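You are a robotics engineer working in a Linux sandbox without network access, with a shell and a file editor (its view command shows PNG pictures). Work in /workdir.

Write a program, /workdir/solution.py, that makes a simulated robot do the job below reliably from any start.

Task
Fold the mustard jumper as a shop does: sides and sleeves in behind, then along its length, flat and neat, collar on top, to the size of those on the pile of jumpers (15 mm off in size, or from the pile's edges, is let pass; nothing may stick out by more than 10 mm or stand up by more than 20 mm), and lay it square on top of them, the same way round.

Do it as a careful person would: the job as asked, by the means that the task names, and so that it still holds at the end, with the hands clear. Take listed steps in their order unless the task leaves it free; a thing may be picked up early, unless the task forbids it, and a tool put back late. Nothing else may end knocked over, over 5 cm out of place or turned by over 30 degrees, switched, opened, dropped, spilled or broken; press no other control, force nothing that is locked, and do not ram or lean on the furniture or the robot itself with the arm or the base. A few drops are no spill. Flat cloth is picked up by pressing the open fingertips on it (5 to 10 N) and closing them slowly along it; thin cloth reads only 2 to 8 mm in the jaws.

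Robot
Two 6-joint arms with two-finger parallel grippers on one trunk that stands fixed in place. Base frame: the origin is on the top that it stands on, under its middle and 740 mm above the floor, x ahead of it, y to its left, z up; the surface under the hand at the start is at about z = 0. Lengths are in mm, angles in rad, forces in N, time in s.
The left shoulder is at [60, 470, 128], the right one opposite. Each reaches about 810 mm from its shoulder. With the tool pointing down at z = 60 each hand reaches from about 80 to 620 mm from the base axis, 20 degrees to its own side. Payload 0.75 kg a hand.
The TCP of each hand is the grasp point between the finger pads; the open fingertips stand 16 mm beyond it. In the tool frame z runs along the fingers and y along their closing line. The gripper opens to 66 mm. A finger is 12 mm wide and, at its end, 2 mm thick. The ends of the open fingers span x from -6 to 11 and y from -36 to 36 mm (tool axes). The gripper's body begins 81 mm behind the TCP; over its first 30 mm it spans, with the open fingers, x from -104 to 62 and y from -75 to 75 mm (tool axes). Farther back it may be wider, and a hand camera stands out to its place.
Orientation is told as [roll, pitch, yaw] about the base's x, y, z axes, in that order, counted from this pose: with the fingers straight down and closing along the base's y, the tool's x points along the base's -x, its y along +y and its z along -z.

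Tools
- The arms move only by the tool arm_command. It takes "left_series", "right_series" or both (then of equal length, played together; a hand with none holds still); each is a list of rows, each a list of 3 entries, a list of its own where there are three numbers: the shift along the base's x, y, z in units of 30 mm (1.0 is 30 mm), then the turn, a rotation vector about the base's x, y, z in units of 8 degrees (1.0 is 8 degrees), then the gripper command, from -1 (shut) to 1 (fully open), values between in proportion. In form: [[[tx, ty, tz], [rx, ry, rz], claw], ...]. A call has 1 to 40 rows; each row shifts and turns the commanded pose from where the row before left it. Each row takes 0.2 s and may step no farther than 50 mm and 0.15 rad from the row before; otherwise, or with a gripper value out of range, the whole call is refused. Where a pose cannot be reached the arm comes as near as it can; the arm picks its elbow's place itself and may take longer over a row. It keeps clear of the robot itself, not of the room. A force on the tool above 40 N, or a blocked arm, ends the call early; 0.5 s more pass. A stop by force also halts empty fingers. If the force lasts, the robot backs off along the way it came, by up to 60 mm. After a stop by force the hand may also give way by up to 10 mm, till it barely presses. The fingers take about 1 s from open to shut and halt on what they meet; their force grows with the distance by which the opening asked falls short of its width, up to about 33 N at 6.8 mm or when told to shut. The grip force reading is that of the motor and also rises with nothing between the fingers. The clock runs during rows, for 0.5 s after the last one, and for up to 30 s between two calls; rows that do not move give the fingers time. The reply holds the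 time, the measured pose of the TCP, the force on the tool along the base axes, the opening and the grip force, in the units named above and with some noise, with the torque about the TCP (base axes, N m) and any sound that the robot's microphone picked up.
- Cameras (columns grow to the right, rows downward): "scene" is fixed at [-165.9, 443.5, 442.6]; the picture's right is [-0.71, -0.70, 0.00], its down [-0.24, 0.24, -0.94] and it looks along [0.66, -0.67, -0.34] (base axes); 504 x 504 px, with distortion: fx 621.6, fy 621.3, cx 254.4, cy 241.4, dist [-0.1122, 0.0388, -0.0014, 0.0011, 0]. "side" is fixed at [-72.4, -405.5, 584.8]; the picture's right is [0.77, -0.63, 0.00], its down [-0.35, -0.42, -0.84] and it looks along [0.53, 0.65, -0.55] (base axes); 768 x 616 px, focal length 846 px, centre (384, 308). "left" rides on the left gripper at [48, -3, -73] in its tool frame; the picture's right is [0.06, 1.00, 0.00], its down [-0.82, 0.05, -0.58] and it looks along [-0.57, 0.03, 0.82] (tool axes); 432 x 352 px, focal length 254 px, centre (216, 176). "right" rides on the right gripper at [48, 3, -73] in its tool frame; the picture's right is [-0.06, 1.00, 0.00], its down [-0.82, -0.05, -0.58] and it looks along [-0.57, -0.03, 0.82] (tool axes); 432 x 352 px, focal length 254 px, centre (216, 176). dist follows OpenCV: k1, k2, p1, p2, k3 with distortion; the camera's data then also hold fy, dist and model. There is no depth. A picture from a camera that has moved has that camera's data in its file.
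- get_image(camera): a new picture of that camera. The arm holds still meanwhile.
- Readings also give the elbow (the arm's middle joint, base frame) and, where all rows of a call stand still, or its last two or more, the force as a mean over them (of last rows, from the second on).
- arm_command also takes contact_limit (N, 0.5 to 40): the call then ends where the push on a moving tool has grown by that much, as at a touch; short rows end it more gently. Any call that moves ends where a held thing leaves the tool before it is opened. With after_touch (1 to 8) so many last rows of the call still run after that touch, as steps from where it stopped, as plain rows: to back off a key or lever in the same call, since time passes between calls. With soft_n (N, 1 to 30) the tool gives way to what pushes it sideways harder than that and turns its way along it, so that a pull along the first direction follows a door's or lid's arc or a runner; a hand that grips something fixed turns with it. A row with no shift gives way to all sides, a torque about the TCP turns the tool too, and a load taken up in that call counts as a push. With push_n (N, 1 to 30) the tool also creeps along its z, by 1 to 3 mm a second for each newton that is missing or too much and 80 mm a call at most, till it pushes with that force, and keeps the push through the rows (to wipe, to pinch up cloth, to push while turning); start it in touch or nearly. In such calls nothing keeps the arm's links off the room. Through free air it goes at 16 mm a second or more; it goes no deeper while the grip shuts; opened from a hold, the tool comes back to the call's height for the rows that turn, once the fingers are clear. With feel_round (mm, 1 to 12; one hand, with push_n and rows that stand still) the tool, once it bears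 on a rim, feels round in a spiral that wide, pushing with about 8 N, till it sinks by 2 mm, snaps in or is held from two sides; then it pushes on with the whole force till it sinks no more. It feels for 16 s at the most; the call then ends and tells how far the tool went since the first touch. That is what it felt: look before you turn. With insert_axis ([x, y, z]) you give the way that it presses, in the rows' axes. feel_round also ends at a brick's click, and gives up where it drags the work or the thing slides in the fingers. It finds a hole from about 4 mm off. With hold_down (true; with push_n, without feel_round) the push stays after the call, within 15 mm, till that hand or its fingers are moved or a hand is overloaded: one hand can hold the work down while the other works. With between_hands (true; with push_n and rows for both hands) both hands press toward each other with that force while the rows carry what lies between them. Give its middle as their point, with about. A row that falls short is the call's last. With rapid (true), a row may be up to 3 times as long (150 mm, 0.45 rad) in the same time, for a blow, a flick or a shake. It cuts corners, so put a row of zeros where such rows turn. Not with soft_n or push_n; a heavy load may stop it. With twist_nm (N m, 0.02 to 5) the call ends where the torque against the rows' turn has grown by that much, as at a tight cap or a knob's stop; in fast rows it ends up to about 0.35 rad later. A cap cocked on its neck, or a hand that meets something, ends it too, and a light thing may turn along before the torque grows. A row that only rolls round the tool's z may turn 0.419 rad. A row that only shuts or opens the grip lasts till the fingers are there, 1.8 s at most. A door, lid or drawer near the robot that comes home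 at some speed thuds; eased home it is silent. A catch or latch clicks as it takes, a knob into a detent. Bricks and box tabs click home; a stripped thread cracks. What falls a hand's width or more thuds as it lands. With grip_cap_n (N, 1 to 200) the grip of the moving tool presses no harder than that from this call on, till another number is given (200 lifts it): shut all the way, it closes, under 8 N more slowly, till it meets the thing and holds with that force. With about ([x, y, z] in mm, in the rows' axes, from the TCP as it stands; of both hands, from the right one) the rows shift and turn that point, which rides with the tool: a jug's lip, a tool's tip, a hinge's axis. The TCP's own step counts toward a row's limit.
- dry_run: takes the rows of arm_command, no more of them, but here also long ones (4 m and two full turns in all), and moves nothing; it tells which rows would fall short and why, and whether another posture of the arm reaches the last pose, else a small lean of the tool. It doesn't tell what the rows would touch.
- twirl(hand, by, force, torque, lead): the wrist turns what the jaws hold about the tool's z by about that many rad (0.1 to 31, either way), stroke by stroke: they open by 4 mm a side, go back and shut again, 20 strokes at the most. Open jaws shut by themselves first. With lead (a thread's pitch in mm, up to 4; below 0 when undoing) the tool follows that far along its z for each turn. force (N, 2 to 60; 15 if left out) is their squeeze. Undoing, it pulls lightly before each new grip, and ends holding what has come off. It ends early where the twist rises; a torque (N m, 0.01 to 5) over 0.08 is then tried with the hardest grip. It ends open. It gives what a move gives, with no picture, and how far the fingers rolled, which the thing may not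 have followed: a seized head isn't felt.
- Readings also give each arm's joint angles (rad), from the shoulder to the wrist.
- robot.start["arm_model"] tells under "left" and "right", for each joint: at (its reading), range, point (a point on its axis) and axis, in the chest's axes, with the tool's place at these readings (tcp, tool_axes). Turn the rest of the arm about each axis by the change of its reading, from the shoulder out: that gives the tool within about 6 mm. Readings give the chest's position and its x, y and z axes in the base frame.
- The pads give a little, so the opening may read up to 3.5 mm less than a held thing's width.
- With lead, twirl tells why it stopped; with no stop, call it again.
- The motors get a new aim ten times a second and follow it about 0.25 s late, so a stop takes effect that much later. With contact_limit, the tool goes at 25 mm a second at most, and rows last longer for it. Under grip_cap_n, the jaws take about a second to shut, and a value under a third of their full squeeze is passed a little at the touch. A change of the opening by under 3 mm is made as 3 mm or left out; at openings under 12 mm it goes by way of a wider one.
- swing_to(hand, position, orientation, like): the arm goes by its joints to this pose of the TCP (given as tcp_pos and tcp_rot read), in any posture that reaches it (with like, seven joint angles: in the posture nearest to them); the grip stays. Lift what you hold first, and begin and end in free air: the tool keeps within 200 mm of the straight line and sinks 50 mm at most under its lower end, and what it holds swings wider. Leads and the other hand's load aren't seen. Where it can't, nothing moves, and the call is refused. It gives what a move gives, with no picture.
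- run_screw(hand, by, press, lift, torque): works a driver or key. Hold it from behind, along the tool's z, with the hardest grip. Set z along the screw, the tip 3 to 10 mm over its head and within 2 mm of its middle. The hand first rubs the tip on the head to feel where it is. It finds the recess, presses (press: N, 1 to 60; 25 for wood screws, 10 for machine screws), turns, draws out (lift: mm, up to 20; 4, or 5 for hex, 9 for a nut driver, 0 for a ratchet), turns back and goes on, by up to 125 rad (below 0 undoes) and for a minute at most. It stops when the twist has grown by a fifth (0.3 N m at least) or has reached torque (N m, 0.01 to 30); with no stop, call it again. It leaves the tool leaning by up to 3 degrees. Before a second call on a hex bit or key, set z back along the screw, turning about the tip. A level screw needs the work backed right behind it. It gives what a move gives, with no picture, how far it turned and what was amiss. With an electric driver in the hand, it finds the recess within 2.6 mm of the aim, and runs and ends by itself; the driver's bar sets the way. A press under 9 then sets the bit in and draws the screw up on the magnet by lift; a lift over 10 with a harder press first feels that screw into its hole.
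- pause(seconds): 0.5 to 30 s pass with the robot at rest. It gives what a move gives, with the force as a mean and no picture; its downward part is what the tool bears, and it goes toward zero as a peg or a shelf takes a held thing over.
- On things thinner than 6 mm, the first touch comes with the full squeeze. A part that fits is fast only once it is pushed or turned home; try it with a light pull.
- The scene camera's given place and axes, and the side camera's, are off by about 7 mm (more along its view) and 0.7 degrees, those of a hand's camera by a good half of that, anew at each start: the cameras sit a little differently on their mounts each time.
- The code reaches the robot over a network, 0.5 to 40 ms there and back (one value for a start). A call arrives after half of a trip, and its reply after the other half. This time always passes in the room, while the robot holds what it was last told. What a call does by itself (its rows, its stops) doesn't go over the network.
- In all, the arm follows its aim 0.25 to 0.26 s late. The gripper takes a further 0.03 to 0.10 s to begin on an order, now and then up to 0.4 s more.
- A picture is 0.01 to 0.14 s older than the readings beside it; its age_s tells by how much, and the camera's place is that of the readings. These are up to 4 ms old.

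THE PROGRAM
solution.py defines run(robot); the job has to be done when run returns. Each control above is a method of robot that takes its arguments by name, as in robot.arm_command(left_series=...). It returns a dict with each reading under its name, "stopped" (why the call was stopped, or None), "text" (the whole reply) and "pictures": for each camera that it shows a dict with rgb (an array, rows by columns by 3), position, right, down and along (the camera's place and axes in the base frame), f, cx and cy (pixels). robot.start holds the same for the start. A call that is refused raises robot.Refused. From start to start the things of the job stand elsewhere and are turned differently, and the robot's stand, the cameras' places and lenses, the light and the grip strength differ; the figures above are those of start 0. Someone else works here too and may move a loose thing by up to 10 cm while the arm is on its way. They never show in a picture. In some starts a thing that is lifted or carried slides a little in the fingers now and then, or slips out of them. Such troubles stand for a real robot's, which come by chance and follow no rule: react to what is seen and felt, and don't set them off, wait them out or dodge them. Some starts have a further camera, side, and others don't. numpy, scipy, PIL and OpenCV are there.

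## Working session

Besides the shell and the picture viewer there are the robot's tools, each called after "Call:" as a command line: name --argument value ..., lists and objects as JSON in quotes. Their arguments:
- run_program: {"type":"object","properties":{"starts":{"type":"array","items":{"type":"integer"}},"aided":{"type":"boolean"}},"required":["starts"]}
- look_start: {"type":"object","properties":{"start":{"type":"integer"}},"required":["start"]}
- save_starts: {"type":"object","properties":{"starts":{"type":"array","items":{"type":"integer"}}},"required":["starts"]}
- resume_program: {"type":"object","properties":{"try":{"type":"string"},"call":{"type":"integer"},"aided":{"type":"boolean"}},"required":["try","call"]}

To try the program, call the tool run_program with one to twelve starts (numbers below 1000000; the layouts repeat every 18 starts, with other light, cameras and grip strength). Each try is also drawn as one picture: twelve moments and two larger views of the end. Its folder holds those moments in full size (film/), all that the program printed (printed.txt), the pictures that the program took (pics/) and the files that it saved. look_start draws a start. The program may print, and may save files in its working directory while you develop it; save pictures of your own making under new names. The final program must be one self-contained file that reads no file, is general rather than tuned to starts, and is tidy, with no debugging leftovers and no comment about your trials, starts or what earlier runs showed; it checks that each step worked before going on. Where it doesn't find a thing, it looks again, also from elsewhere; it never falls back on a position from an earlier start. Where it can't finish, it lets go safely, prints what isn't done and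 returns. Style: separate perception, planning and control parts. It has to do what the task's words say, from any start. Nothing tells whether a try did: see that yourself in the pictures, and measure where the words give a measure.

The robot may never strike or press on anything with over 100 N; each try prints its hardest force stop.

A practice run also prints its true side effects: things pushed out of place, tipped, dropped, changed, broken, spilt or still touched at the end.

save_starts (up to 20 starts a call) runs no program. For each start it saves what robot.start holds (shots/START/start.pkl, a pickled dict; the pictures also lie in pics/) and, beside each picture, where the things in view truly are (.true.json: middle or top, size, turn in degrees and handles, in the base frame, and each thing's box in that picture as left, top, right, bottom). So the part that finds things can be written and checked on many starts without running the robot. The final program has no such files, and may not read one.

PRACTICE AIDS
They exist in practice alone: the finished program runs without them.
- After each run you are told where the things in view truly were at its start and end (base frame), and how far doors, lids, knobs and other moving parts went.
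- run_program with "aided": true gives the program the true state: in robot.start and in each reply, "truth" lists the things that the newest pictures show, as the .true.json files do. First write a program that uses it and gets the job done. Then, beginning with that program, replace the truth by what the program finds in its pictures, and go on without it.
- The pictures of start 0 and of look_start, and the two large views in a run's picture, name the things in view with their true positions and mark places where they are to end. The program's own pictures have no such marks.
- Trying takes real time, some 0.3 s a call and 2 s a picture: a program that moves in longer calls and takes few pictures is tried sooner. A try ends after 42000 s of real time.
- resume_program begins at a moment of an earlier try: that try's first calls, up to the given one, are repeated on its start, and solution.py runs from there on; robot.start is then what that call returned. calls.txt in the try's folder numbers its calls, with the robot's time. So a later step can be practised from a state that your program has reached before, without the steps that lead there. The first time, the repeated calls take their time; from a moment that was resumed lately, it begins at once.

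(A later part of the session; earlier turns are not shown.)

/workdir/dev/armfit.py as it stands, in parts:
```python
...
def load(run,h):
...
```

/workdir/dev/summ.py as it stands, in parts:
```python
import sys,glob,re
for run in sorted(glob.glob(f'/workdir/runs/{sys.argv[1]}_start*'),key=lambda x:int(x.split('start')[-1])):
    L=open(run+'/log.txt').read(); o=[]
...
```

```bash
cd /workdir/dev; OMP_NUM_THREADS=1 python score2.py 054
```

```text
174 near/far/right/left median [83, 90, 82, 82] max [89, 91, 85, 90] size 173x164 (179x175) turn -1.9 slab 171x167 W [160, 167, 166, 162, 167]
175 near/far/right/left median [80, 95, 77, 80] max [93, 97, 80, 81] size 175x157 (190x161) turn 0.9 slab 174x169 W [154, 156, 157, 160, 159]
177 near/far/right/left median [79, 94, 76, 89] max [95, 100, 81, 94] size 173x165 (195x175) turn -7.1 slab 181x175 W [152, 168, 166, 166, 167]
178 near/far/right/left median [83, 92, 79, 85] max [92, 94, 80, 88] size 174x164 (185x168) turn 1.7 slab 172x167 W [162, 165, 165, 165, 165]
179 near/far/right/left median [90, 89, 82, 88] max [100, 91, 85, 90] size 179x170 (191x175) turn -0.7 slab 167x163 W [163, 168, 171, 171, 173]
180 near/far/right/left median [89, 84, 81, 88] max [102, 86, 83, 91] size 172x169 (188x174) turn 0.3 slab 168x163 W [169, 170, 169, 171, 169]
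mean [ 83.8  90.6  79.6  85.4  95.1  93.2  82.4  88.9 160.4 166.2 166.  166.1
 167.2] sd [4.1 3.7 2.5 3.2 4.7 4.5 2.4 3.8 5.7 4.5 4.5 4.1 4.1]
```

View /tmp/s.png

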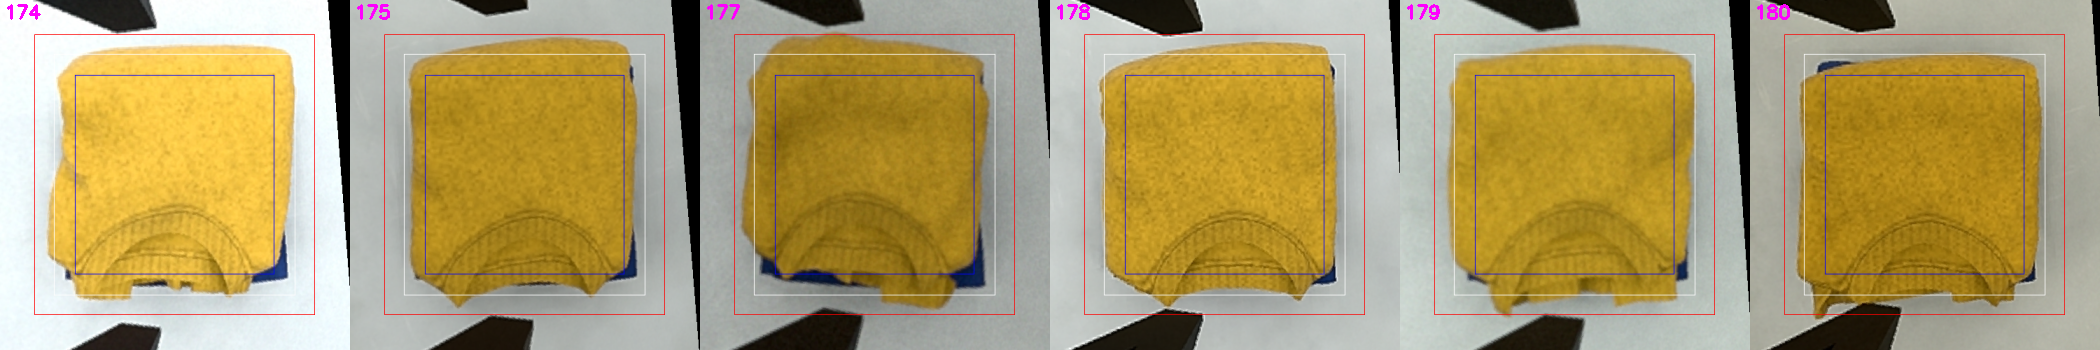

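```bash
cd /workdir/dev; cat lengths.py; cat stages.py; ls ../runs/054_start177/pics | grep png | tr '\n' ' '; cat ../shots/3/pics/*side*.true.json 2>/dev/null | head -60 | tr -d ' \n' | cut -c1-1500
```

```text
import sys,glob,re,pickle,subprocess,numpy as np,fold as F
np.set_printoptions(linewidth=220,suppress=True,precision=1)
rows=[]; num=lambda s:np.array(re.findall(r'-?\d+\.?\d*',s),float)
for r in sys.argv[1:]:
  sc={l.split()[0]:num(l.split('median')[1]) for l in subprocess.run(['python3','score.py',r,'1'],capture_output=True,text=True).stdout.split('\n') if 'median' in l}
  for run in sorted(glob.glob(f'../runs/{r}_start*')):
    n=run.split('start')[-1]; P={p.split()[0]:p for p in open(run+'/log.txt').read().split('== ')[1:]}; s=sc[n]
    h=np.array([num(x) for x in re.findall(r'\|[lr] (\[.*?g[\d.]+)',''.join(re.findall(r'(?:hold|level).*\n',P['lay'])))])[-6:]
    pk=num(re.findall(r'packet (.*?) h',P['lay'])[-1]); f=F.Frame(*pk[:3]); t=re.findall(r'top \((.*?)\) \S+ h(\d+)',P['lay'])[-1]; pl=F.Frame(*num(t[0]))
    al=num(re.findall(r'along(.*)',P['lay'])[-1]).reshape(-1,2); fold=al[[3,1],0]
    far=np.mean([float(x) for x in re.findall(r'far (\S+) of',P['lay'])[-2:]])
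    depth=(f.local(h[:2,:2])[:,0]-fold).mean(); end=pl.local(h[4:,:2])[:,0].mean()
    neck=num(re.findall(r'packet.*neck(\[.*?\])',P['lay'])[-1]); hem=al[[1,3],1].mean()-f.local(neck[:2])[0]
    rows.append([int(r),int(n),s[1],s[4],s[4]+s[5],s[1]-end,end,far,depth,h[:2,2].mean(),h[:2,-1].mean(),h[2:4,-1].mean(),h[4:,2].mean(),int(t[1]),pk[3],hem,int(re.findall(r'\] top(\d+)',P['turn'])[-1]),pl.heading])
R=np.array(rows); names='run start far near len over end faredge depth zpick g0 g1 zend h plen hem t3 head'.split()
print(names); print(R.mean(0)); print(R.std(0))
for k in(2,3,4,5): print(names[k],{n:float(round(np.corrcoef(R[:,k],R[:,i])[0,1],2)) for i,n in enumerate(names)})
"""stages.py RUNS -> strip, packet, laid views from a plain run's pictures."""
import sys,glob,json,numpy as np,cv2
rows=[]
def crop(f,W=300):
    im=cv2.imread(f); h=cv2.cvtColor(im,cv2.COLOR_BGR2HSV); m=((h[...,0]>16)&(h[...,0]<32)&(h[...,1]>150)&(h[...,2]>70)).astype(np.uint8)
    n,l,st,_=cv2.connectedComponentsWithStats(m); k=[i for i in range(1,n) if st[i,4]>.25*st[1:,4].max()]
    if k: x,y,w,hh=cv2.boundingRect(np.isin(l,k).astype(np.uint8)); im=im[max(0,y-12):y+hh+12,max(0,x-12):x+w+12]
    k=min(W/im.shape[1],W/im.shape[0]); im=cv2.resize(im,None,fx=k,fy=k,interpolation=cv2.INTER_CUBIC); c=np.zeros((W,W,3),np.uint8); c[:im.shape[0],:im.shape[1]]=im[:W,:W]
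    cv2.putText(c,f.split('start')[-1].replace('/pics/',' ')[:-4],(2,W-4),0,.45,(255,0,255),1); return c
for r in sys.argv[1].split(','):
    run=f'/workdir/runs/{r}'; fs=sorted(glob.glob(run+'/pics/*_left.png'))[14:]; D=[json.load(open(f[:-4]+'.json')) for f in fs]
    over=[i for i,d in enumerate(D) if d['position'][2]>340 and d['along'][2]<-.85 and not glob.glob(f"{run}/pics/{int(fs[i].split('/')[-1][:3])+1:03d}_right.png")]
    i0=over[0]; near=[i for i in over if D[i]['position'][1]<235]
    print(r,[fs[i].split('/')[-1][:3] for i in over])
    sel=[fs[i0-7],fs[i0-5],fs[near[0]+2]]+[fs[i] for i in near[1:4]]
    ims=[crop(f) for f in sel]; ims+=[ims[0]*0]*(6-len(ims)); rows.append(np.hstack(ims))
cv2.imwrite('/tmp/s.png',np.vstack(rows))
000_left.png 000_right.png 000_scene.png 000_side.png 002_left.png 003_right.png 006_left.png 007_right.png 009_left.png 010_right.png 012_left.png 013_right.png 016_left.png 017_right.png 019_left.png 020_right.png 022_left.png 023_right.png 026_left.png 028_left.png 030_left.png 033_left.png 046_left.png 047_right.png 050_left.png 072_left.png 073_right.png 076_right.png 098_left.png 099_right.png 101_right.png 102_left.png 123_left.png 124_right.png 126_left.png 127_right.png 137_left.png 138_right.png 141_left.png 142_right.png 161_left.png 162_right.png 164_left.png 165_right.png 183_left.png 184_right.png 186_left.png 187_right.png 202_left.png 203_right.png 206_left.png 207_right.png 222_left.png 223_right.png 225_left.png 226_right.png 242_left.png 243_right.png 246_left.png 249_left.png 268_left.png 271_left.png 273_left.png 274_right.png 277_left.png 278_right.png 280_left.png 281_right.png 332_left.png 334_left.png 335_right.png 350_left.png 352_left.png 353_right.png 366_left.png 369_left.png 390_left.png {"time_s":0.0,"things":[{"name":"mustardjumper","centre":[367.0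,0.0,2.0],"corners":[[468.0,354.0,2.0],[282.0,247.0,1.0],[282.0,-247.0,1.0],[468.0,-354.0,2.0]],"top_z":10.0,"own_corners":[[468.0,353.0,6.0],[468.0,-353.0,6.0],[225.0,-164.0,1.0],[225.0,164.0,1.0]],"lies_open":1.0,"neck":[184.0,0.0,2.0],"box":[110,226,520,616]},{"name":"foldedgreenjumper","centre":[469.0,526.0,13.0],"size":[184.0,183.0,26.0],"yaw":89.0,"tilt":0,"foot_top_z":[-1.0,27.0]}]}
```

```bash
cd /workdir/dev; cat src/b_perception.py
```

```text
# ---------------------------------------------------------------------------------------------
# Perception
# ---------------------------------------------------------------------------------------------

# The cut of the jumper lying flat: u from the back of the neck to the hem, v to the left.
HALF_CUT = np.array([(1, 0), (-1, 22), (-12, 49), (2, 64), (36, 150), (50, 177), (70, 208),
                     (85, 231), (120, 267), (155, 302), (200, 343), (247, 384), (284, 353),
                     (266, 319), (158, 155), (168, 153), (243, 153), (330, 136), (367, 133)], float)
CUT = Shape(densified(np.vstack([HALF_CUT, (HALF_CUT * [1, -1])[:0:-1]]), 4))
ARMPIT = np.array([158.0, 157.0])
BODY_LENGTH = 367
FLAT_HEIGHT = 2
TIP_WEIGHT = 10                 # a corner counts as this many points of the outline
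TIP_CORNERS = np.array([(7.2, -33.5), (-2.4, -33.5), (7.2, 33.5), (-2.4, 33.5)])    # tool axes


def disc(diameter):
    return cv2.getStructuringElement(cv2.MORPH_ELLIPSE, (diameter, diameter))


class View:
    """A hand camera's picture, sorted by colour, and the place that it was taken from."""
    ZOOM = 2

    def __init__(self, picture, arm):
        self.arm, self.joints = arm, arm.joints
        self.focal = self.ZOOM * np.array([picture["f"], picture.get("fy") or picture["f"]])
        self.centre = self.ZOOM * np.array([picture["cx"], picture["cy"]]) - 0.5
        self.read_position = np.array(picture["position"], float)
        self.read_axes = np.array([picture[key] for key in ("right", "down", "along")]).T
        self.mount, self.tcp = arm.read_axes, arm.read_tcp
        self.correct(arm.errors)
        rgb = cv2.resize(picture["rgb"], None, fx=self.ZOOM, fy=self.ZOOM,
                         interpolation=cv2.INTER_CUBIC)
        if picture.get("dist") is not None:
            lens = np.vstack([np.c_[np.diag(self.focal), self.centre], [0, 0, 1]])
            rgb = cv2.undistort(rgb, lens, np.array(picture["dist"], float))
        hue, saturation, value = cv2.split(cv2.cvtColor(rgb, cv2.COLOR_RGB2HSV))
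        yellowish = (hue > 12) & (hue < 34)
        self.hue, self.value = hue.astype(int), value
        self.mustard = yellowish & (saturation > 120) & (value > 60)
        self.coloured = ~yellowish & (saturation > 100) & (np.ptp(rgb, axis=2) > 25)
        self.table = (saturation < 60) & (value > 100)
        dark = ((value < 80) & ~self.coloured).astype(np.uint8)
        self.hidden = cv2.dilate(cv2.morphologyEx(dark, cv2.MORPH_OPEN, disc(11)), disc(15)) > 0
        self.hidden[:5] = self.hidden[-5:] = self.hidden[:, :5] = self.hidden[:, -5:] = True

    def correct(self, errors):
        position = self.read_position + self.mount @ errors[9:12]
        axes = rotation(self.mount @ errors[12:]) @ self.read_axes
        self.position, self.axes = self.arm.truly(position, axes, self.joints, errors)
        self.in_tool = (position - self.tcp) @ self.mount, self.mount.T @ axes

    def of_hue(self, hue):
        return self.coloured & (np.abs(wrapped(self.hue - hue, 180)) < 14)

    def rays(self, pixels):
        return np.c_[(pixels - self.centre) / self.focal, np.ones(len(pixels))]

    def cast(self, pixels, z):
        """Where the rays through these pixels come down to this height."""
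        rays = self.rays(pixels) @ self.axes.T
        drop = np.maximum(-rays[:, 2:], 0.05)
        return self.position[:2] + rays[:, :2] * (self.position[2] - z) / drop

    def at_fingertips(self, pixels):
        """Where the rays through these pixels pass the fingertips, in tool axes."""
        position, axes = self.in_tool
        rays = self.rays(pixels) @ axes.T
        return position[:2] + rays[:, :2] * (FINGERTIPS[2] - position[2]) / rays[:, 2:]

    def from_above(self, layer, grid, z):
        """A layer of the picture at the grid's places; zero where it is not in view."""
        ahead = (np.dstack([grid, np.full(grid.shape[:2], z)]) - self.position) @ self.axes
        pixels = self.centre + self.focal * ahead[..., :2] / np.maximum(ahead[..., 2:], 1e-3)
        pixels = np.clip(pixels, -10, 1e4).astype(np.float32)
        return cv2.remap(layer.astype(np.uint8), pixels[..., 0], pixels[..., 1], cv2.INTER_NEAREST)

    def edge(self, mask):
        """The pixels at which the mask's large patches are seen to end."""
        contours = cv2.findContours(mask.astype(np.uint8), cv2.RETR_EXTERNAL,
                                    cv2.CHAIN_APPROX_NONE)[0]
        pixels = np.vstack([c[:, 0] for c in contours if cv2.contourArea(c) > 3000]
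                           + [np.zeros((0, 2), int)])
        return pixels[~self.hidden[pixels[:, 1], pixels[:, 0]]][::5].astype(float)


def table_grid(centre, reach, step=1.0):
    steps = np.arange(-reach, reach, step)
    return centre + np.stack(np.meshgrid(steps, steps, indexing="ij"), -1)


def outline(mask):
    """The rows and columns round the mask's largest patch, unless that is small."""
    mask = cv2.morphologyEx(mask.astype(np.uint8), cv2.MORPH_CLOSE, disc(7))
    contours = cv2.findContours(cv2.morphologyEx(mask, cv2.MORPH_OPEN, disc(5)),
                                cv2.RETR_EXTERNAL, cv2.CHAIN_APPROX_NONE)[0]
    largest = max(contours, key=cv2.contourArea, default=None)
    if largest is None or cv2.contourArea(largest) < 8000:
        return None
    return tuple(largest[:, 0, ::-1].T)


def mustard_shape(views, centre, z, carve=True):
    """The jumper's outline from above, and the share of it that is seen to end there."""
    grid = table_grid(centre, 520)
    cloth = np.any([v.from_above(v.mustard & ~v.hidden, grid, z) for v in views], axis=0)
    clear = np.any([v.from_above(~v.mustard & ~v.hidden, grid, z) for v in views], axis=0)
    cells = outline(cloth & ~clear if carve else cloth)
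    if cells is None:
        return None, 0.0
    return Shape(grid[cells]), cv2.dilate(clear.astype(np.uint8), disc(7))[cells].mean()


def refined(shape, views, z):
    """The outline, redrawn where these close views look right down on it."""
    grid = table_grid(shape.centroid, np.abs(shape.points - shape.centroid).max() + 30)
    cloth = shape.distance(grid) < 0
    for view in views:
        steep = np.linalg.norm(grid - view.position[:2], axis=-1) < 0.6 * view.position[2]
        seen = steep & (view.from_above(~view.hidden, grid, z) > 0)
        cloth[seen] = view.from_above(view.mustard, grid, z)[seen]
    cells = outline(cloth)
    return Shape(grid[cells]) if cells else shape


def landmarks(open_sides):
    """The points of the cut that stay on the outline while these sides are not folded."""
    u, v = CUT.points.T
    ends = (u < 20) | (u > 360)
    body = ends | ((u > 250) & (np.abs(v) < 160))
    return CUT.points[(np.isin(np.sign(v), open_sides) & body) | (ends & (np.abs(v) < 62))]


def overhang(shape, frame, side):
    """How far the outline reaches out from the centre line."""
    return (side * frame.local(shape.points)[:, 1]).max()


def align(shape, marks, guess):
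    """The frame near the guess that puts the marks on the outline, and their usual miss."""
    shifts = table_grid(np.zeros(2), 128, 8).reshape(-1, 1, 2)
    choices = []
    for turn in range(-30, 31, 5):
        frame = guess.moved(turn=turn)
        frame = Frame(*(frame.origin + guess.world(marks.mean(0)) - frame.world(marks.mean(0))),
                      frame.heading)
        misses = np.abs(shape.distance(frame.world(marks[::2]) + shifts))
        cost = np.minimum(misses, 25).mean(axis=1)
        choices.append((cost.min(), *(frame.origin + shifts[cost.argmin(), 0]), frame.heading))
    fit = least_squares(lambda x: shape.distance(Frame(*x).world(marks)), min(choices)[1:],
                        loss="cauchy", f_scale=3, x_scale=[1, 1, 0.3])
    return Frame(*fit.x), np.median(np.abs(fit.fun))


def tip_corners(views):
    """The pixels of the open fingertips' corners: all that stays dark in one camera's views."""
    value = np.max([view.value for view in views], axis=0)
    pixels = np.argwhere(cv2.morphologyEx(np.uint8(value < 115), cv2.MORPH_OPEN, disc(3)))[:, ::-1]
    places = views[0].at_fingertips(pixels)
    corners = []
    for corner, upward in zip(TIP_CORNERS, (1.3, -0.12, 1.3, -0.12)):
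        near = np.abs(places - corner).max(axis=1) < 16
        if not near.any():
            raise Setback("a fingertip is not in its camera's view")
        reach = pixels[near] @ unit([-np.sign(corner[1]), -upward])
        corners.append(pixels[near][reach > reach.max() - 0.7].mean(axis=0))
    return np.array(corners)


def calibrate(arms, views, frame):
    """Both arms' errors and the flat jumper's frame, from its outline and the fingertips."""
    edges = [(view, view.edge(view.mustard)) for view in views]
    edges = [(view, pixels[np.abs(CUT.distance(frame.local(view.cast(pixels, FLAT_HEIGHT)))) < 90])
             for view, pixels in edges]
    edges = [(view, pixels) for view, pixels in edges if len(pixels) > 30]

    def errors_in(x):
        return dict(zip(HANDS, x[3:].reshape(2, -1) * ERROR_SIZES))

    def misses(x):
        errors, place, result = errors_in(x), Frame(*x[:3]), []
        for view, pixels in edges:
            view.correct(errors[view.arm.hand])
            points = view.cast(pixels, FLAT_HEIGHT)
            ranges = np.hypot(np.linalg.norm(points - view.position[:2], axis=1), view.position[2])
            result.append(CUT.distance(place.local(points)) * 250 / ranges)
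        return result

    def all_misses(x):
        cloth = misses(x)
        tips = [2 * (view.at_fingertips(pixels) - TIP_CORNERS).ravel() for view, pixels in fingers]
        return np.concatenate(cloth + tips * TIP_WEIGHT + [x[3:]])

    own = [[view for view, _ in edges if view.arm is arm] for arm in arms.values()]
    if min(map(len, own)) < 4:
        raise Setback("the jumper is in too few pictures")
    fingers = [(of_hand[0], tip_corners(of_hand)) for of_hand in own]
    x = np.r_[frame.x, frame.y, frame.heading, np.zeros(2 * len(ERROR_SIZES))]
    for loss, scale in (("soft_l1", 8), ("soft_l1", 1.5), ("cauchy", 1.5)):
        x = least_squares(all_misses, x, loss=loss, f_scale=scale, max_nfev=12).x
    if max(np.median(np.abs(miss)) for miss in misses(x)) > 3:
        raise Setback("the pictures of the jumper do not agree")
    return errors_in(x), Frame(*x[:3])


def fit_box(points_at, guess, free_height=False):
    """The rectangle through an outline; points_at gives the outline for a supposed height."""
    def box_of(x):
        return Box(Frame(*x[:3]), x[3], x[4], x[5] if free_height else guess.height)

    points = points_at(guess.height)
    if len(points) < 60:
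        return None
    centre, _, angle = cv2.minAreaRect(points.astype(np.float32))
    frame = Frame(*centre, guess.frame.heading + wrapped(angle - guess.frame.heading, 90))
    x = start = np.r_[frame.x, frame.y, frame.heading, np.ptp(frame.local(points), axis=0) - 10,
                      [guess.height] * free_height]

    def misses(x):
        box = box_of(x)
        return np.r_[box.distance(points_at(box.height)), 0.2 * (x - start)]

    for scale in (6, 2):
        x = least_squares(misses, x, loss="soft_l1", f_scale=scale).x
    return box_of(x)


def pile_patch(view, mask, z):
    """The middle and the hue of the mask's patch of a pile's size that lies on the table."""
    step = 2.0
    grid = table_grid(view.position[:2], 450, step)
    mask = cv2.morphologyEx(view.from_above(mask & ~view.hidden, grid, z), cv2.MORPH_OPEN, disc(7))
    table = view.from_above(view.table & ~view.hidden, grid, z) > 0
    count, labels = cv2.connectedComponents(mask)
    choices = []
    for label in range(1, count):
        patch = (labels == label).astype(np.uint8)
        ring = cv2.dilate(patch, disc(21)) > cv2.dilate(patch, disc(9))
        if 110 ** 2 < patch.sum() * step ** 2 < 290 ** 2 and table[ring].mean() > 0.55:
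            hue = np.bincount(view.from_above(view.hue, grid, z)[patch > 0]).argmax()
            choices.append((table[ring].mean(), *grid[patch > 0].mean(axis=0), hue))
    if not choices:
        return None, None
    _, x, y, hue = max(choices)
    return np.array([x, y]), hue


def top_box(views, mask_of, guess):
    """The rectangle of the masked top of the pile; several views also give its height."""
    edges = []
    for view in views:
        mask = cv2.morphologyEx(mask_of(view).astype(np.uint8), cv2.MORPH_OPEN, disc(5))
        pixels = view.edge(mask)
        near = np.linalg.norm(view.cast(pixels, guess.height) - guess.frame.origin, axis=1) < 170
        edges.append((view, pixels[near]))
    return fit_box(lambda z: np.vstack([view.cast(pixels, z) for view, pixels in edges]), guess,
                   free_height=len(views) > 1)


def far_end(view, mask, box):
    """The u at which a camera that hovers over the box's far edge sees that edge."""
    u, v = box.frame.local(view.cast(view.edge(mask), box.height)).T
    near = (np.abs(u - box.length / 2) < 25) & (np.abs(v) < box.width / 2 - 25)
    if near.sum() < 10:
        raise Setback("the pile's far edge is not where it was seen")
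    return np.median(u[near])


def bulges(view, box, half_width):
    """The (u, v) of the jumper's outline where it stands out beyond this half width."""
    points = box.frame.local(view.cast(view.edge(view.mustard), box.height))
    return points[(np.abs(points[:, 1]) > half_width) & (np.abs(points).max(axis=1) < 140)]


def collar_turn(view, box):
    """The turn that puts the collar at the near end of the box, found by its ribs and seams."""
    detail = cv2.absdiff(cv2.GaussianBlur(view.value, (0, 0), 2),
                         cv2.GaussianBlur(view.value, (0, 0), 6))
    detail[cv2.dilate(view.hidden.astype(np.uint8), disc(25)) > 0] = 0
    patch = table_grid(np.array([-box.length / 2 + 45, 0]), 28)
    marks = {turn: view.from_above(detail, box.frame.moved(turn=turn).world(patch),
                                   box.height + 10).mean() for turn in (0, 90, 180, -90)}
    return max(marks, key=lambda turn: marks[turn] * (1.5 if turn == 0 else 1))


def mismatch(view, mask, shape, z, around):
    """The share of the mask near this place that clearly contradicts the shape."""
    grid = table_grid(around, 110, 2)
    steep = np.linalg.norm(grid - view.position[:2], axis=-1) < 1.3 * view.position[2]
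    distance = shape.distance(grid)
    telling = steep & (np.abs(distance) > 14) & (view.from_above(~view.hidden, grid, z) > 0)
    wrong = (view.from_above(mask, grid, z) > 0) != (distance < 0)
    return wrong[telling].mean() if telling.any() else 0.0
```

```bash
cd /workdir; python - <<'E'
import glob,json,collections
c=collections.defaultdict(set)
for f in glob.glob('shots/*/pics/*.true.json'):
    for t in json.load(open(f))['things']:
        if 'size' in t: c[t['name']].add((*t['size'],))
for k,v in c.items(): print(k,sorted(v))
E
cd dev; cat > pre.py <<'E'
"""pre.py RUN -> the packet before the transfer (both survey views), from a plain run's pictures."""
import sys,glob,json,numpy as np,cv2
rows=[]
def crop(f,W=330):
    im=cv2.imread(f); h=cv2.cvtColor(im,cv2.COLOR_BGR2HSV); m=((h[...,0]>16)&(h[...,0]<32)&(h[...,1]>150)&(h[...,2]>70)).astype(np.uint8)
    n,l,st,_=cv2.connectedComponentsWithStats(m); k=[i for i in range(1,n) if st[i,4]>.25*st[1:,4].max()]
    if k: x,y,w,hh=cv2.boundingRect(np.isin(l,k).astype(np.uint8)); im=im[max(0,y-12):y+hh+12,max(0,x-12):x+w+12]
    k=min(W/im.shape[1],W/im.shape[0]); im=cv2.resize(im,None,fx=k,fy=k,interpolation=cv2.INTER_CUBIC); c=np.zeros((W,W,3),np.uint8); c[:im.shape[0],:im.shape[1]]=im[:W,:W]
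    cv2.putText(c,f.split('start')[-1].replace('/pics/',' ')[:-4],(2,W-4),0,.45,(255,0,255),1); return c
for run in sorted(glob.glob(f'/workdir/runs/{sys.argv[1]}_start*')):
    fs=sorted(glob.glob(run+'/pics/*_right.png')); D=[json.load(open(f[:-4]+'.json')) for f in fs]
    i=max(i for i,d in enumerate(D) if d['position'][2]>300 and d['position'][1]<-200)
    rows.append(np.vstack([crop(fs[i-6]),crop(fs[i]),crop(run+f"/pics/{int(fs[i].split('/')[-1][:3])-1:03d}_left.png")]))
cv2.imwrite('/tmp/s.png',np.hstack(rows))
E
python pre.py 054
```

```text
folded green jumper [(184.0, 183.0, 26.0)]
folded blue jumper [(184.0, 183.0, 26.0)]
folded red jumper [(184.0, 183.0, 26.0)]
```

View /tmp/s.png

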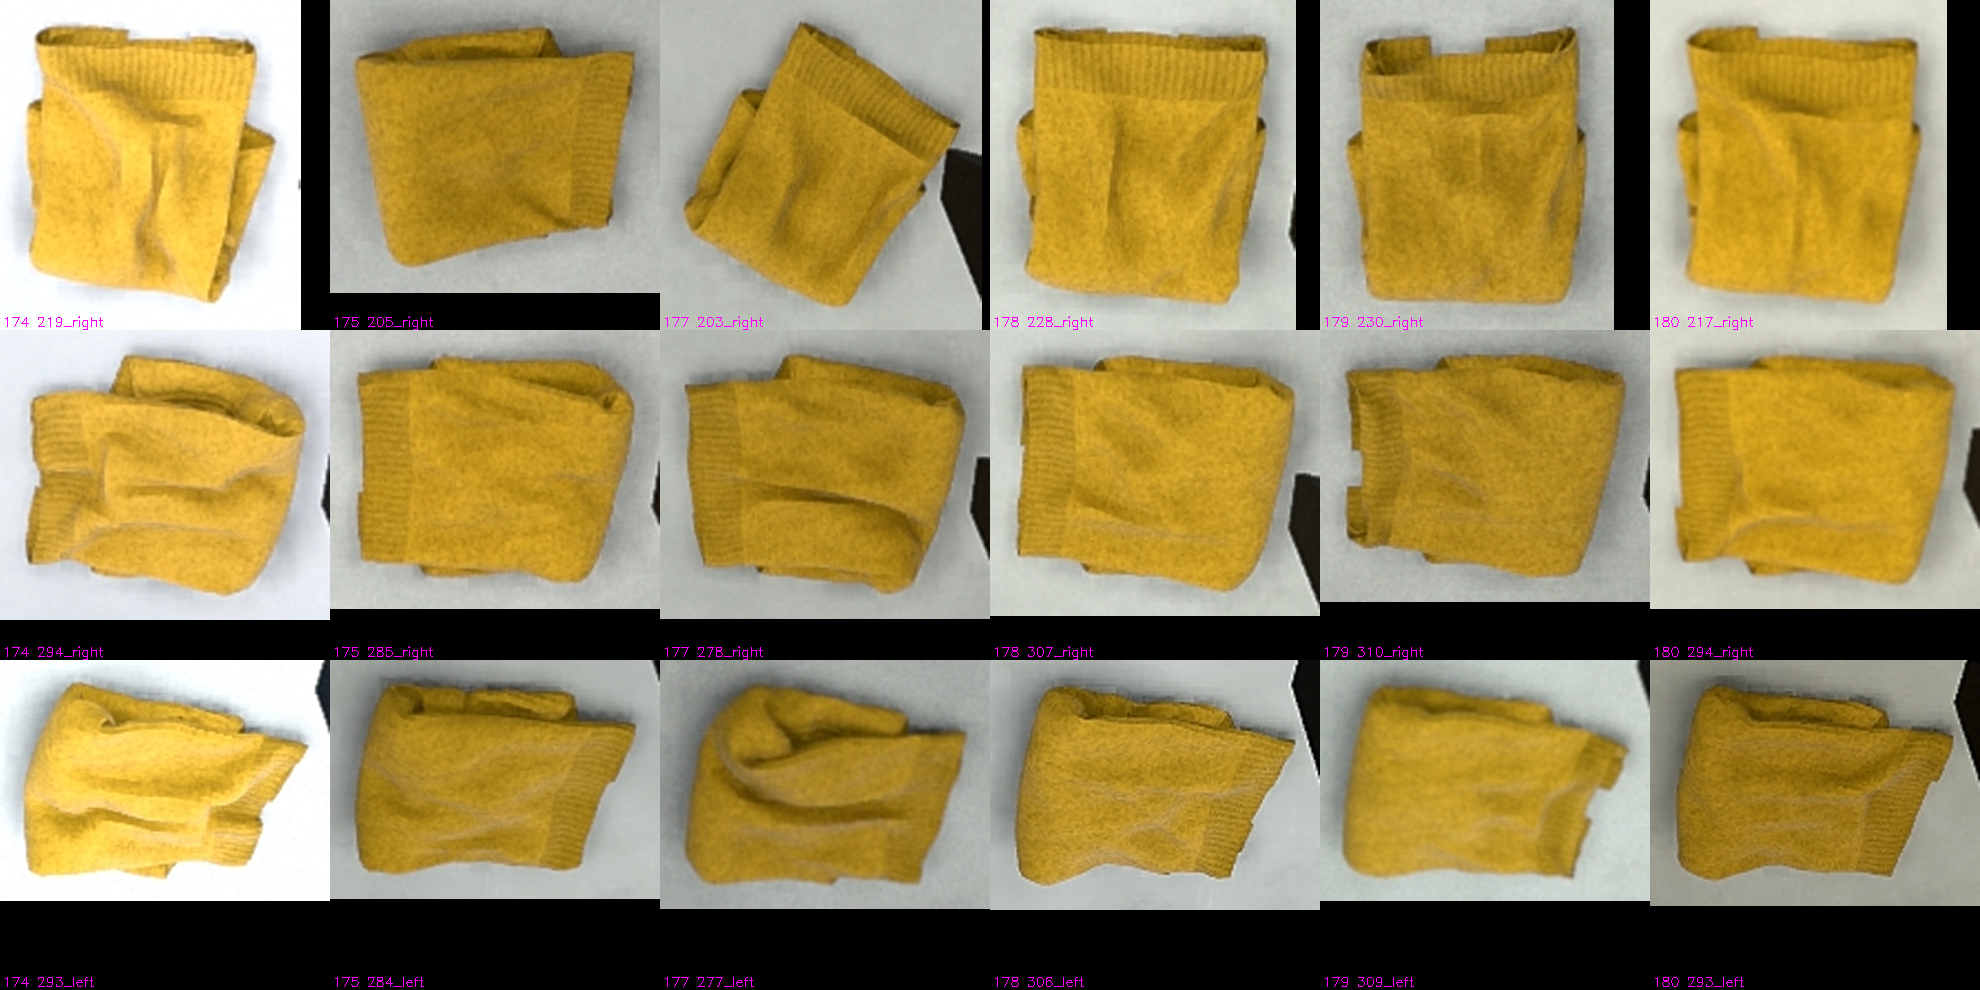

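```bash
cd /workdir/runs; sed -n '1,62p' 053_start167/log.txt | cut -c1-230; cat ../dev/wrap.py | head -120
```

```text
== cal call 0 t 0 real 0
  seen 0.92
  align (217,-47,-7.7) miss 13.2  T:M neck[234, -150, 2] c[417, -144, 2] top10 b(425,427,10) r(422,413,11) g(429,411,8)
  cal (230,-152,2.2) [-2.  -1.3 -0.1  5.3  1.1 -2.2  0.1  0.3 -0.9] [ 0.5  1.1 -4.4] [ 0.6  0.5 -1.  -2.   0.8  1.2 -0.   0.2 -0.3] [ 0.1 -1.5  4.3]  T:M neck[234, -150, 2] c[417, -144, 2] top10 b(425,427,10) r(422,413,11) g(429,4
== pile call 21 t 20 real 45
  top (419,421,8.3) 173x169 h60  T:M neck[234, -150, 2] c[417, -144, 2] top10 b(425,427,10) r(422,413,11) g(429,411,8)
  top (417,423,8.8) 170x166 h67  T:M neck[234, -150, 2] c[417, -144, 2] top10 b(425,427,10) r(422,413,11) g(429,411,8)
  press |l [417, 423, 73] e[0, 0, 13] F6 g66.0
  top (417,423,9.3) 168x164 h70  T:M neck[234, -150, 2] c[417, -144, 2] top10 b(424,427,10) r(421,413,11) g(428,410,8)
== sleeveL call 41 t 44 real 71
  align (230,-155,2.2) miss 0.8  T:M neck[234, -150, 2] c[417, -144, 2] top10 r(421,413,11) g(428,410,8)
  press |l [476, 218, 2] e[0, 0, 15] F8 g30.1
  hold |l [473, 212, 2] e[-2, -7, 15] F16 g2.6
  hold |l [405, -184, 21] e[-6, 8, 0] F1 g2.4
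  level |l [409, -184, 15] e[-3, 9, -17] F-1 g2.4
   TEXT left hand out of reach, approached as far as the arm can: row 25 (row 25: joint 5 at its end (1 is at the shoulder); short by 9.0 mm and 0.052 rad)
   SWING left [360.8, 100.1, 293.5] [361.2, 100.1, 290.6] None
  align (231,-151,2.1) miss 2.1  T:M neck[238, -145, 2] c[413, -187, 4] top24 r(421,413,11) g(428,410,8)
== sleeveR call 69 t 81 real 609
  press |r [502, -503, 0] e[0, 0, 10] F9 g30.4
  hold |r [503, -500, 0] e[1, 3, 10] F13 g2.4
  hold |r [406, -106, 21] e[-3, -3, -1] F-1 g2.4
  level |r [408, -99, 16] e[0, 3, 0] F0 g2.4
  align (231,-152,2.4) miss 2.2  T:M neck[242, -158, 2] c[408, -150, 5] top26 r(421,413,11) g(428,410,8)
== side1 call 89 t 112 real 1210
  press |l [510, -43, 6] e[4, -3, 16] F10 g66.0 |r [318, -45, 5] e[2, 2, 10] F9 g66.0
   slid |l [427, 57, 4] e[7, -8, 13] F12 g65.3 |r [238, 65, 5] e[8, 0, 11] F10 g66.0
  align (145,-60,6.9) miss 1.6  T:M neck[157, -45, 2] c[322, -37, 5] top26 b(424,427,10) r(421,413,11)
  press |r [207, 123, 5] e[1, 4, 13] F14 g26.4 |l [465, 101, 1] e[3, -3, 12] F6 g25.7
  hold |r [211, 121, 5] e[5, 2, 13] F9 g7.3
  hold |l [464, 99, 1] e[2, -5, 12] F8 g3.3
  hold |r [227, -41, 21] e[2, -2, -11] F-1 g2.2 |l [475, 4, 26] e[0, -1, 3] F1 g3.1
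  level |r [226, -41, 21] e[2, -2, -13] F-2 g2.2 |l [473, 4, 9] e[-1, -1, -6] F-0 g3.1
  align (146,-40,4.7) miss 1.6  T:M neck[154, -39, 2] c[322, -49, 8] top31 b(424,427,10)
  frame (146,-40,4.7) 
  across [-171, 71] [-175, 73] [-167, 73] [-153, 72] [-144, 64] [-137, 64] along [-9, 366] [3, 365] [-9, 365]
== side2 call 127 t 162 real 2321
  press |l [422, 4, 4] e[-1, -2, 14] F7 g66.0 |r [235, -5, 8] e[1, 3, 13] F11 g65.8
   slid |l [415, 48, 5] e[-4, -11, 14] F12 g66.0 |r [234, 58, 8] e[4, -1, 13] F12 g66.0
  align (142,41,-2.4) miss 4.6  T:M neck[150, 38, 2] c[313, 10, 7] top30 b(424,427,10) r(421,413,11) g(428,410,8)
  frame (142,41,-2.4) 
  across [-171, 65] [-177, 67] [-169, 67] [-156, 68] [-147, 67] [-132, 68] along [-10, 360] [5, 357] [-3, 354]
  press |l [199, -138, 2] e[1, -2, 15] F9 g26.2 |r [475, -95, 0] e[3, 3, 6] F12 g25.5
  hold |l [201, -137, 1] e[4, -1, 15] F8 g2.6
  hold |r [474, -93, 0] e[2, 5, 6] F13 g2.2
  hold |l [205, 17, 24] e[1, 2, -8] F-1 g2.6 |r [477, -21, 21] e[2, -1, -2] F1 g2.2
  level |l [205, 18, 24] e[1, 2, -8] F-2 g2.6 |r [477, -21, 18] e[2, -1, 0] F1 g2.2
  frame (135,25,-2.1)  T:M neck[146, 31, 2] c[312, 20, 9] top36 b(424,427,10) r(421,413,11) g(428,410,8)
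  across [-79, 77] [-80, 86] [-79, 79] [-79, 80] [-77, 74] [-71, 74] along [-1, 369] [10, 367] [-2, 367]
== length call 161 t 203 real 3139
  press |l [496, 68, 5] e[1, -3, 13] F9 g32.1 |r [497, -39, 4] e[2, 3, 12] F8 g31.9
  hold |l [496, 67, 5] e[1, -3, 13] F7 g3.3
  hold |r [495, -36, 4] e[1, 6, 12] F14 g3.1
  hold |l [132, 80, 49] e[0, -4, 11] F1 g3.1 |r [127, -28, 42] e[3, 1, 4] F2 g3.1
  level |l [133, 84, 29] e[2, 1, 11] F2 g3.1 |r [123, -28, 29] e[-1, 0, 4] F2 g3.1
  packet (199,20,-179.6) 184x164 h0  T:M neck[159, 27, 2] c[237, 22, 20] top54 b(424,427,10) r(421,413,11)
  across [-83, 82] [-84, 85] [-75, 69] along [-90, 93] [-92, 93] [-95, 90] [-92, 97] [-88, 85]
== turn call 180 t 227 real 3857
  press |l [239, 55, 16] e[0, -7, 16] F7 g65.8 |r [157, -18, 9] e[-1, 3, 11] F10 g65.8
   slid |l [253, -26, 11] e[4, 0, 11] F6 g66.0 |r [324, -105, 7] e[-6, 4, 9] F10 g65.1
  packet (278,-60,-97.3) 183x160 h0  T:M neck[275, -99, 2] c[288, -26, 17] top51 b(424,427,10) r(421,413,11)
  across [-83, 83] [-82, 83] [-71, 77] along [-87, 93] [-92, 93] [-98, 89] [-86, 93] [-80, 96]
"""Development wrapper: logging, snapshots and checkpoints round fold.Job."""
import os,sys,time,pickle,traceback,shutil,numpy as np
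import fold as F
np.set_printoptions(linewidth=220,suppress=True,precision=1)
S=dict(n=0,calls=0,t=0,truth=None,snap=True,step='')
def log(*a): print(*a,file=S['log'],flush=True)
def fr(f): return f'({f.x:.0f},{f.y:.0f},{f.heading:.1f})'
def bx(b): return f'{fr(b.frame)} {b.length:.0f}x{b.width:.0f} h{b.height:.0f}'
class Proxy:
    def __init__(s,robot): s.r=robot; s.start=robot.start; s.Refused=robot.Refused
    def arm_command(s,**k):
        S['calls']+=1; r=s.r.arm_command(**k); S['t']=r['t']
        for l in r['text'].split('\n'):
            if l and not l.startswith(('t:','left_','right_','chest','left joints','right joints','stopped in','stops so far','truth')): log('   TEXT',l[:200])
        return r
    def swing_to(s,**k):
        S['calls']+=1
        try: r=s.r.swing_to(**k)
        except s.Refused as e: log('   SWING refused',e); raise
        S['t']=r['t']; log('   SWING',k['hand'],k['position'],r[k['hand']+'_tcp_pos'],r['stopped']); return r
    def get_image(s,camera):
        S['calls']+=1; r=s.r.get_image(camera=camera); S['truth']=r.get('truth'); S['pic']=r['pictures'][camera]; return r
def dump(tag,**d):
    if S['snap']: pickle.dump(dict(d,truth=S['truth']),open(f"{S['n']:03d}_{tag}.pkl",'wb')); S['n']+=1
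def snap(robot,tag,cams=('side',)):
    if not S['snap']: return
    for c in cams:
        if c not in S['cams']: c='scene'
        robot.get_image(camera=c); dump(f'{tag}_{c}',pic=S['pic'])
def truth():
    o=[]
    for t in S['truth'] or []:
        if 'must' in t['name']: o.append(f"M neck{np.int_(t['neck']).tolist()} c{np.int_(t['centre']).tolist()} top{t['top_z']:.0f}")
        elif 'folded' in t['name']: o.append(f"{t['name'][7]}({t['centre'][0]:.0f},{t['centre'][1]:.0f},{t['yaw']-90:.0f})")
    return ' T:'+' '.join(o) if o else ''
def after(obj,name,fn):
    old=getattr(obj,name)
    def new(*a,**k):
        r=old(*a,**k); fn(r,*a,**k); return r
    setattr(obj,name,new)
def state(H,hs): return ' '.join(f"|{h[0]} {np.int_(a.tips).tolist()} e{np.round(a.tips-H.aim[h][:3]).astype(int).tolist()} F{a.support:.0f} g{a.gap:.1f}" for h in hs for a in [H.arms[h]])
def patch():
    if S.get('patched'): return
    S['patched']=1
    def looked(v,H,hand):
        p=dict(S['pic']); p.update(position=v.position,right=v.axes[:,0],down=v.axes[:,1],along=v.axes[:,2]); S['last']=S.get('last',[])[-1:]+[p]
        dump(f"{S['step']}_{hand}",pic=p,raw=S['pic'],arm=pickle.dumps(v.arm))
    after(F.Hands,'look',looked)
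    after(F.Hands,'press',lambda r,H,g,*a:log('  press',state(H,g)))
    after(F.Hands,'holding',lambda r,H,hs:log('  hold',state(H,hs)))
    after(F.Hands,'shove',lambda r,H,h,w:log('  shoved',w[1].round().tolist(),w[-2].round().tolist()))
    def moved(r,H,ways,step=45,**k):
        if step in(8,16,18): log('   slid',state(H,ways))
        if step==25 and S['step'] in S.get('snaplaid',()) and H.opening[next(iter(ways))]==0: snap(H.robot,S['step']+'_laid')
    after(F.Hands,'move',moved)
    def cmds(r,H,hand,wishes):
        a=H.arms[hand]; q=a.joints; worst=(3,)
        if max(a.stretch(w) for w in wishes)<600 and not os.environ.get('ALL'): return
        for w in wishes:
            R=F.rotation(H.trim[hand][3:])@a.leaned(w); t,A,q=a.command_for(w[:3]+H.trim[hand][:3],R,q); t,A=a.truly(t,A,q,a.errors)
            m=np.linalg.norm(t+A@F.FINGERTIPS-w[:3]-H.trim[hand][:3]); k=np.degrees(np.linalg.norm(F.turn_between(A,R)))
            if m+k>worst[0]: worst=(m+k,round(m),round(k),w.round().tolist(),q.round(2).tolist())
        if len(worst)>1: log('   IK',S['step'],hand,*worst[1:])
    if os.environ.get('ALL'): after(F.Hands,'_commands',cmds)
    after(F,'mismatch',lambda r,*a:log(f'  mismatch {r:.3f}') if r>.01 else 0)
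    after(F,'calibrate',lambda r,*a:log('  cal',fr(r[1]),*[f"{np.degrees(e[:9])} {e[9:12]}" for e in r[0].values()],truth()))
    after(F,'mustard_shape',lambda r,*a,**k:(log(f'  seen {r[1]:.2f}') if r[1]<.95 else 0))
    after(F,'align',lambda r,*a:log(f'  align {fr(r[0])} miss {r[1]:.1f}',truth()))
    after(F,'top_box',lambda r,*a:log('  top',r and bx(r),truth()))
    def bul(r,v,b,hw):
        P=b.frame.local(v.cast(v.edge(v.mustard),b.height)); P=P[np.abs(P).max(1)<140]; cut=lambda u:(lambda c:[int(c.min()),int(c.max())] if len(c) else [])(P[np.abs(P[:,0]-u)<5,1])
        log(f'  bulges {hw:.0f}',(r[:,1]<0).sum(),(r[:,1]>0).sum(),np.int_([P[:,1].min(),P[:,1].max()]),*[cut(u) for u in(-62,-35,0,35,62)])
    after(F,'bulges',bul)
    after(F,'far_end',lambda r,v,m,b:log(f'  far {r:.1f} of {b.length/2:.1f}'))
    after(F.Job,'survey',lambda r,J,c,hw,st,z:dump(f"{S['step']}_map",pics=S['last'],shape=r.points,z=z))
    def spans(J,us,vs,f):
        def t(fn,x):
            try: return np.round(fn(f,x)).astype(int).tolist()
            except F.Setback: return [0,0]
        log('  across',*[t(J.shape.across,u) for u in us],'along',*[t(J.shape.along,v) for v in vs])
    def lj(r,J):
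        if J.shape is not S.get('shape') and len(J.open_sides)<2: log('  frame',fr(J.frame),truth() if not J.open_sides else ''); spans(J,(45,80,130,200,280,345),(-50,0,50),J.frame)
        S['shape']=J.shape
    after(F.Job,'look_at_jumper',lj)
    def lp(r,J):
        if J.shape is not S.get('shape'): log('  packet',bx(J.packet),truth()); spans(J,(-65,0,60),(-70,-48,0,48,70),J.frame)
        S['shape']=J.shape
    after(F.Job,'look_at_packet',lp)
    old=F.Setback.__init__
    def init(s,*a): old(s,*a); log('  SETBACK',*a)
    F.Setback.__init__=init
def variant(): return int(os.getcwd().split('start')[-1].split('_')[0])
NAMES='cal pile sleeveL sleeveR side1 side2 length turn fetch lay pat square return clear'.split()
def run(robot,ck=None,until=None,snaps=True,hook=None):
    S['log']=open('log.txt','a'); S['snap']=snaps; patch(); T=time.time(); P=Proxy(robot); S['calls']=0
    if snaps: shutil.copy(F.__file__,'fold_copy.txt')
    if ck:
        J,keep=pickle.load(open(ck,'rb')); S.update(keep); J.hands.robot=P; first=NAMES.index(ck.split('ck_')[-1][:-3])
    else: J=F.Job(P); first=0; S['cams']=list(robot.start['pictures'])
    steps=J.steps()+[('return',J.return_pile),('clear',J.clear_hands)]
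    try:
        for name,(text,step) in list(zip(NAMES,steps))[first:]:
            if name==until: break
            if J.flaws and J.flaws[-1].startswith('could not') and name not in('return','clear') or name=='return' and not J.home: continue
            S['step']=name; log(f"== {name} call {S['calls']} t {S['t']:.0f} real {time.time()-T:.0f}")
            if snaps:
                J.hands.robot=None; pickle.dump((J,{k:S[k] for k in('n','calls','cams')}),open(f'ck_{name}.pk','wb')); J.hands.robot=P
            if hook: hook(J,name)
            J.attempt(text,step)
            if name not in('cal','pile','fetch'): snap(P,name+'_end')
        if until and snaps:
            log(f"== {until} call {S['calls']}"); J.hands.robot=None; pickle.dump((J,{k:S[k] for k in('n','calls','cams')}),open(f'ck_{until}.pk','wb')); J.hands.robot=P
    except Exception: log(traceback.format_exc())
    log('END',J.flaws,f"t {S['t']:.0f} real {time.time()-T:.0f}",truth())
    return J
```

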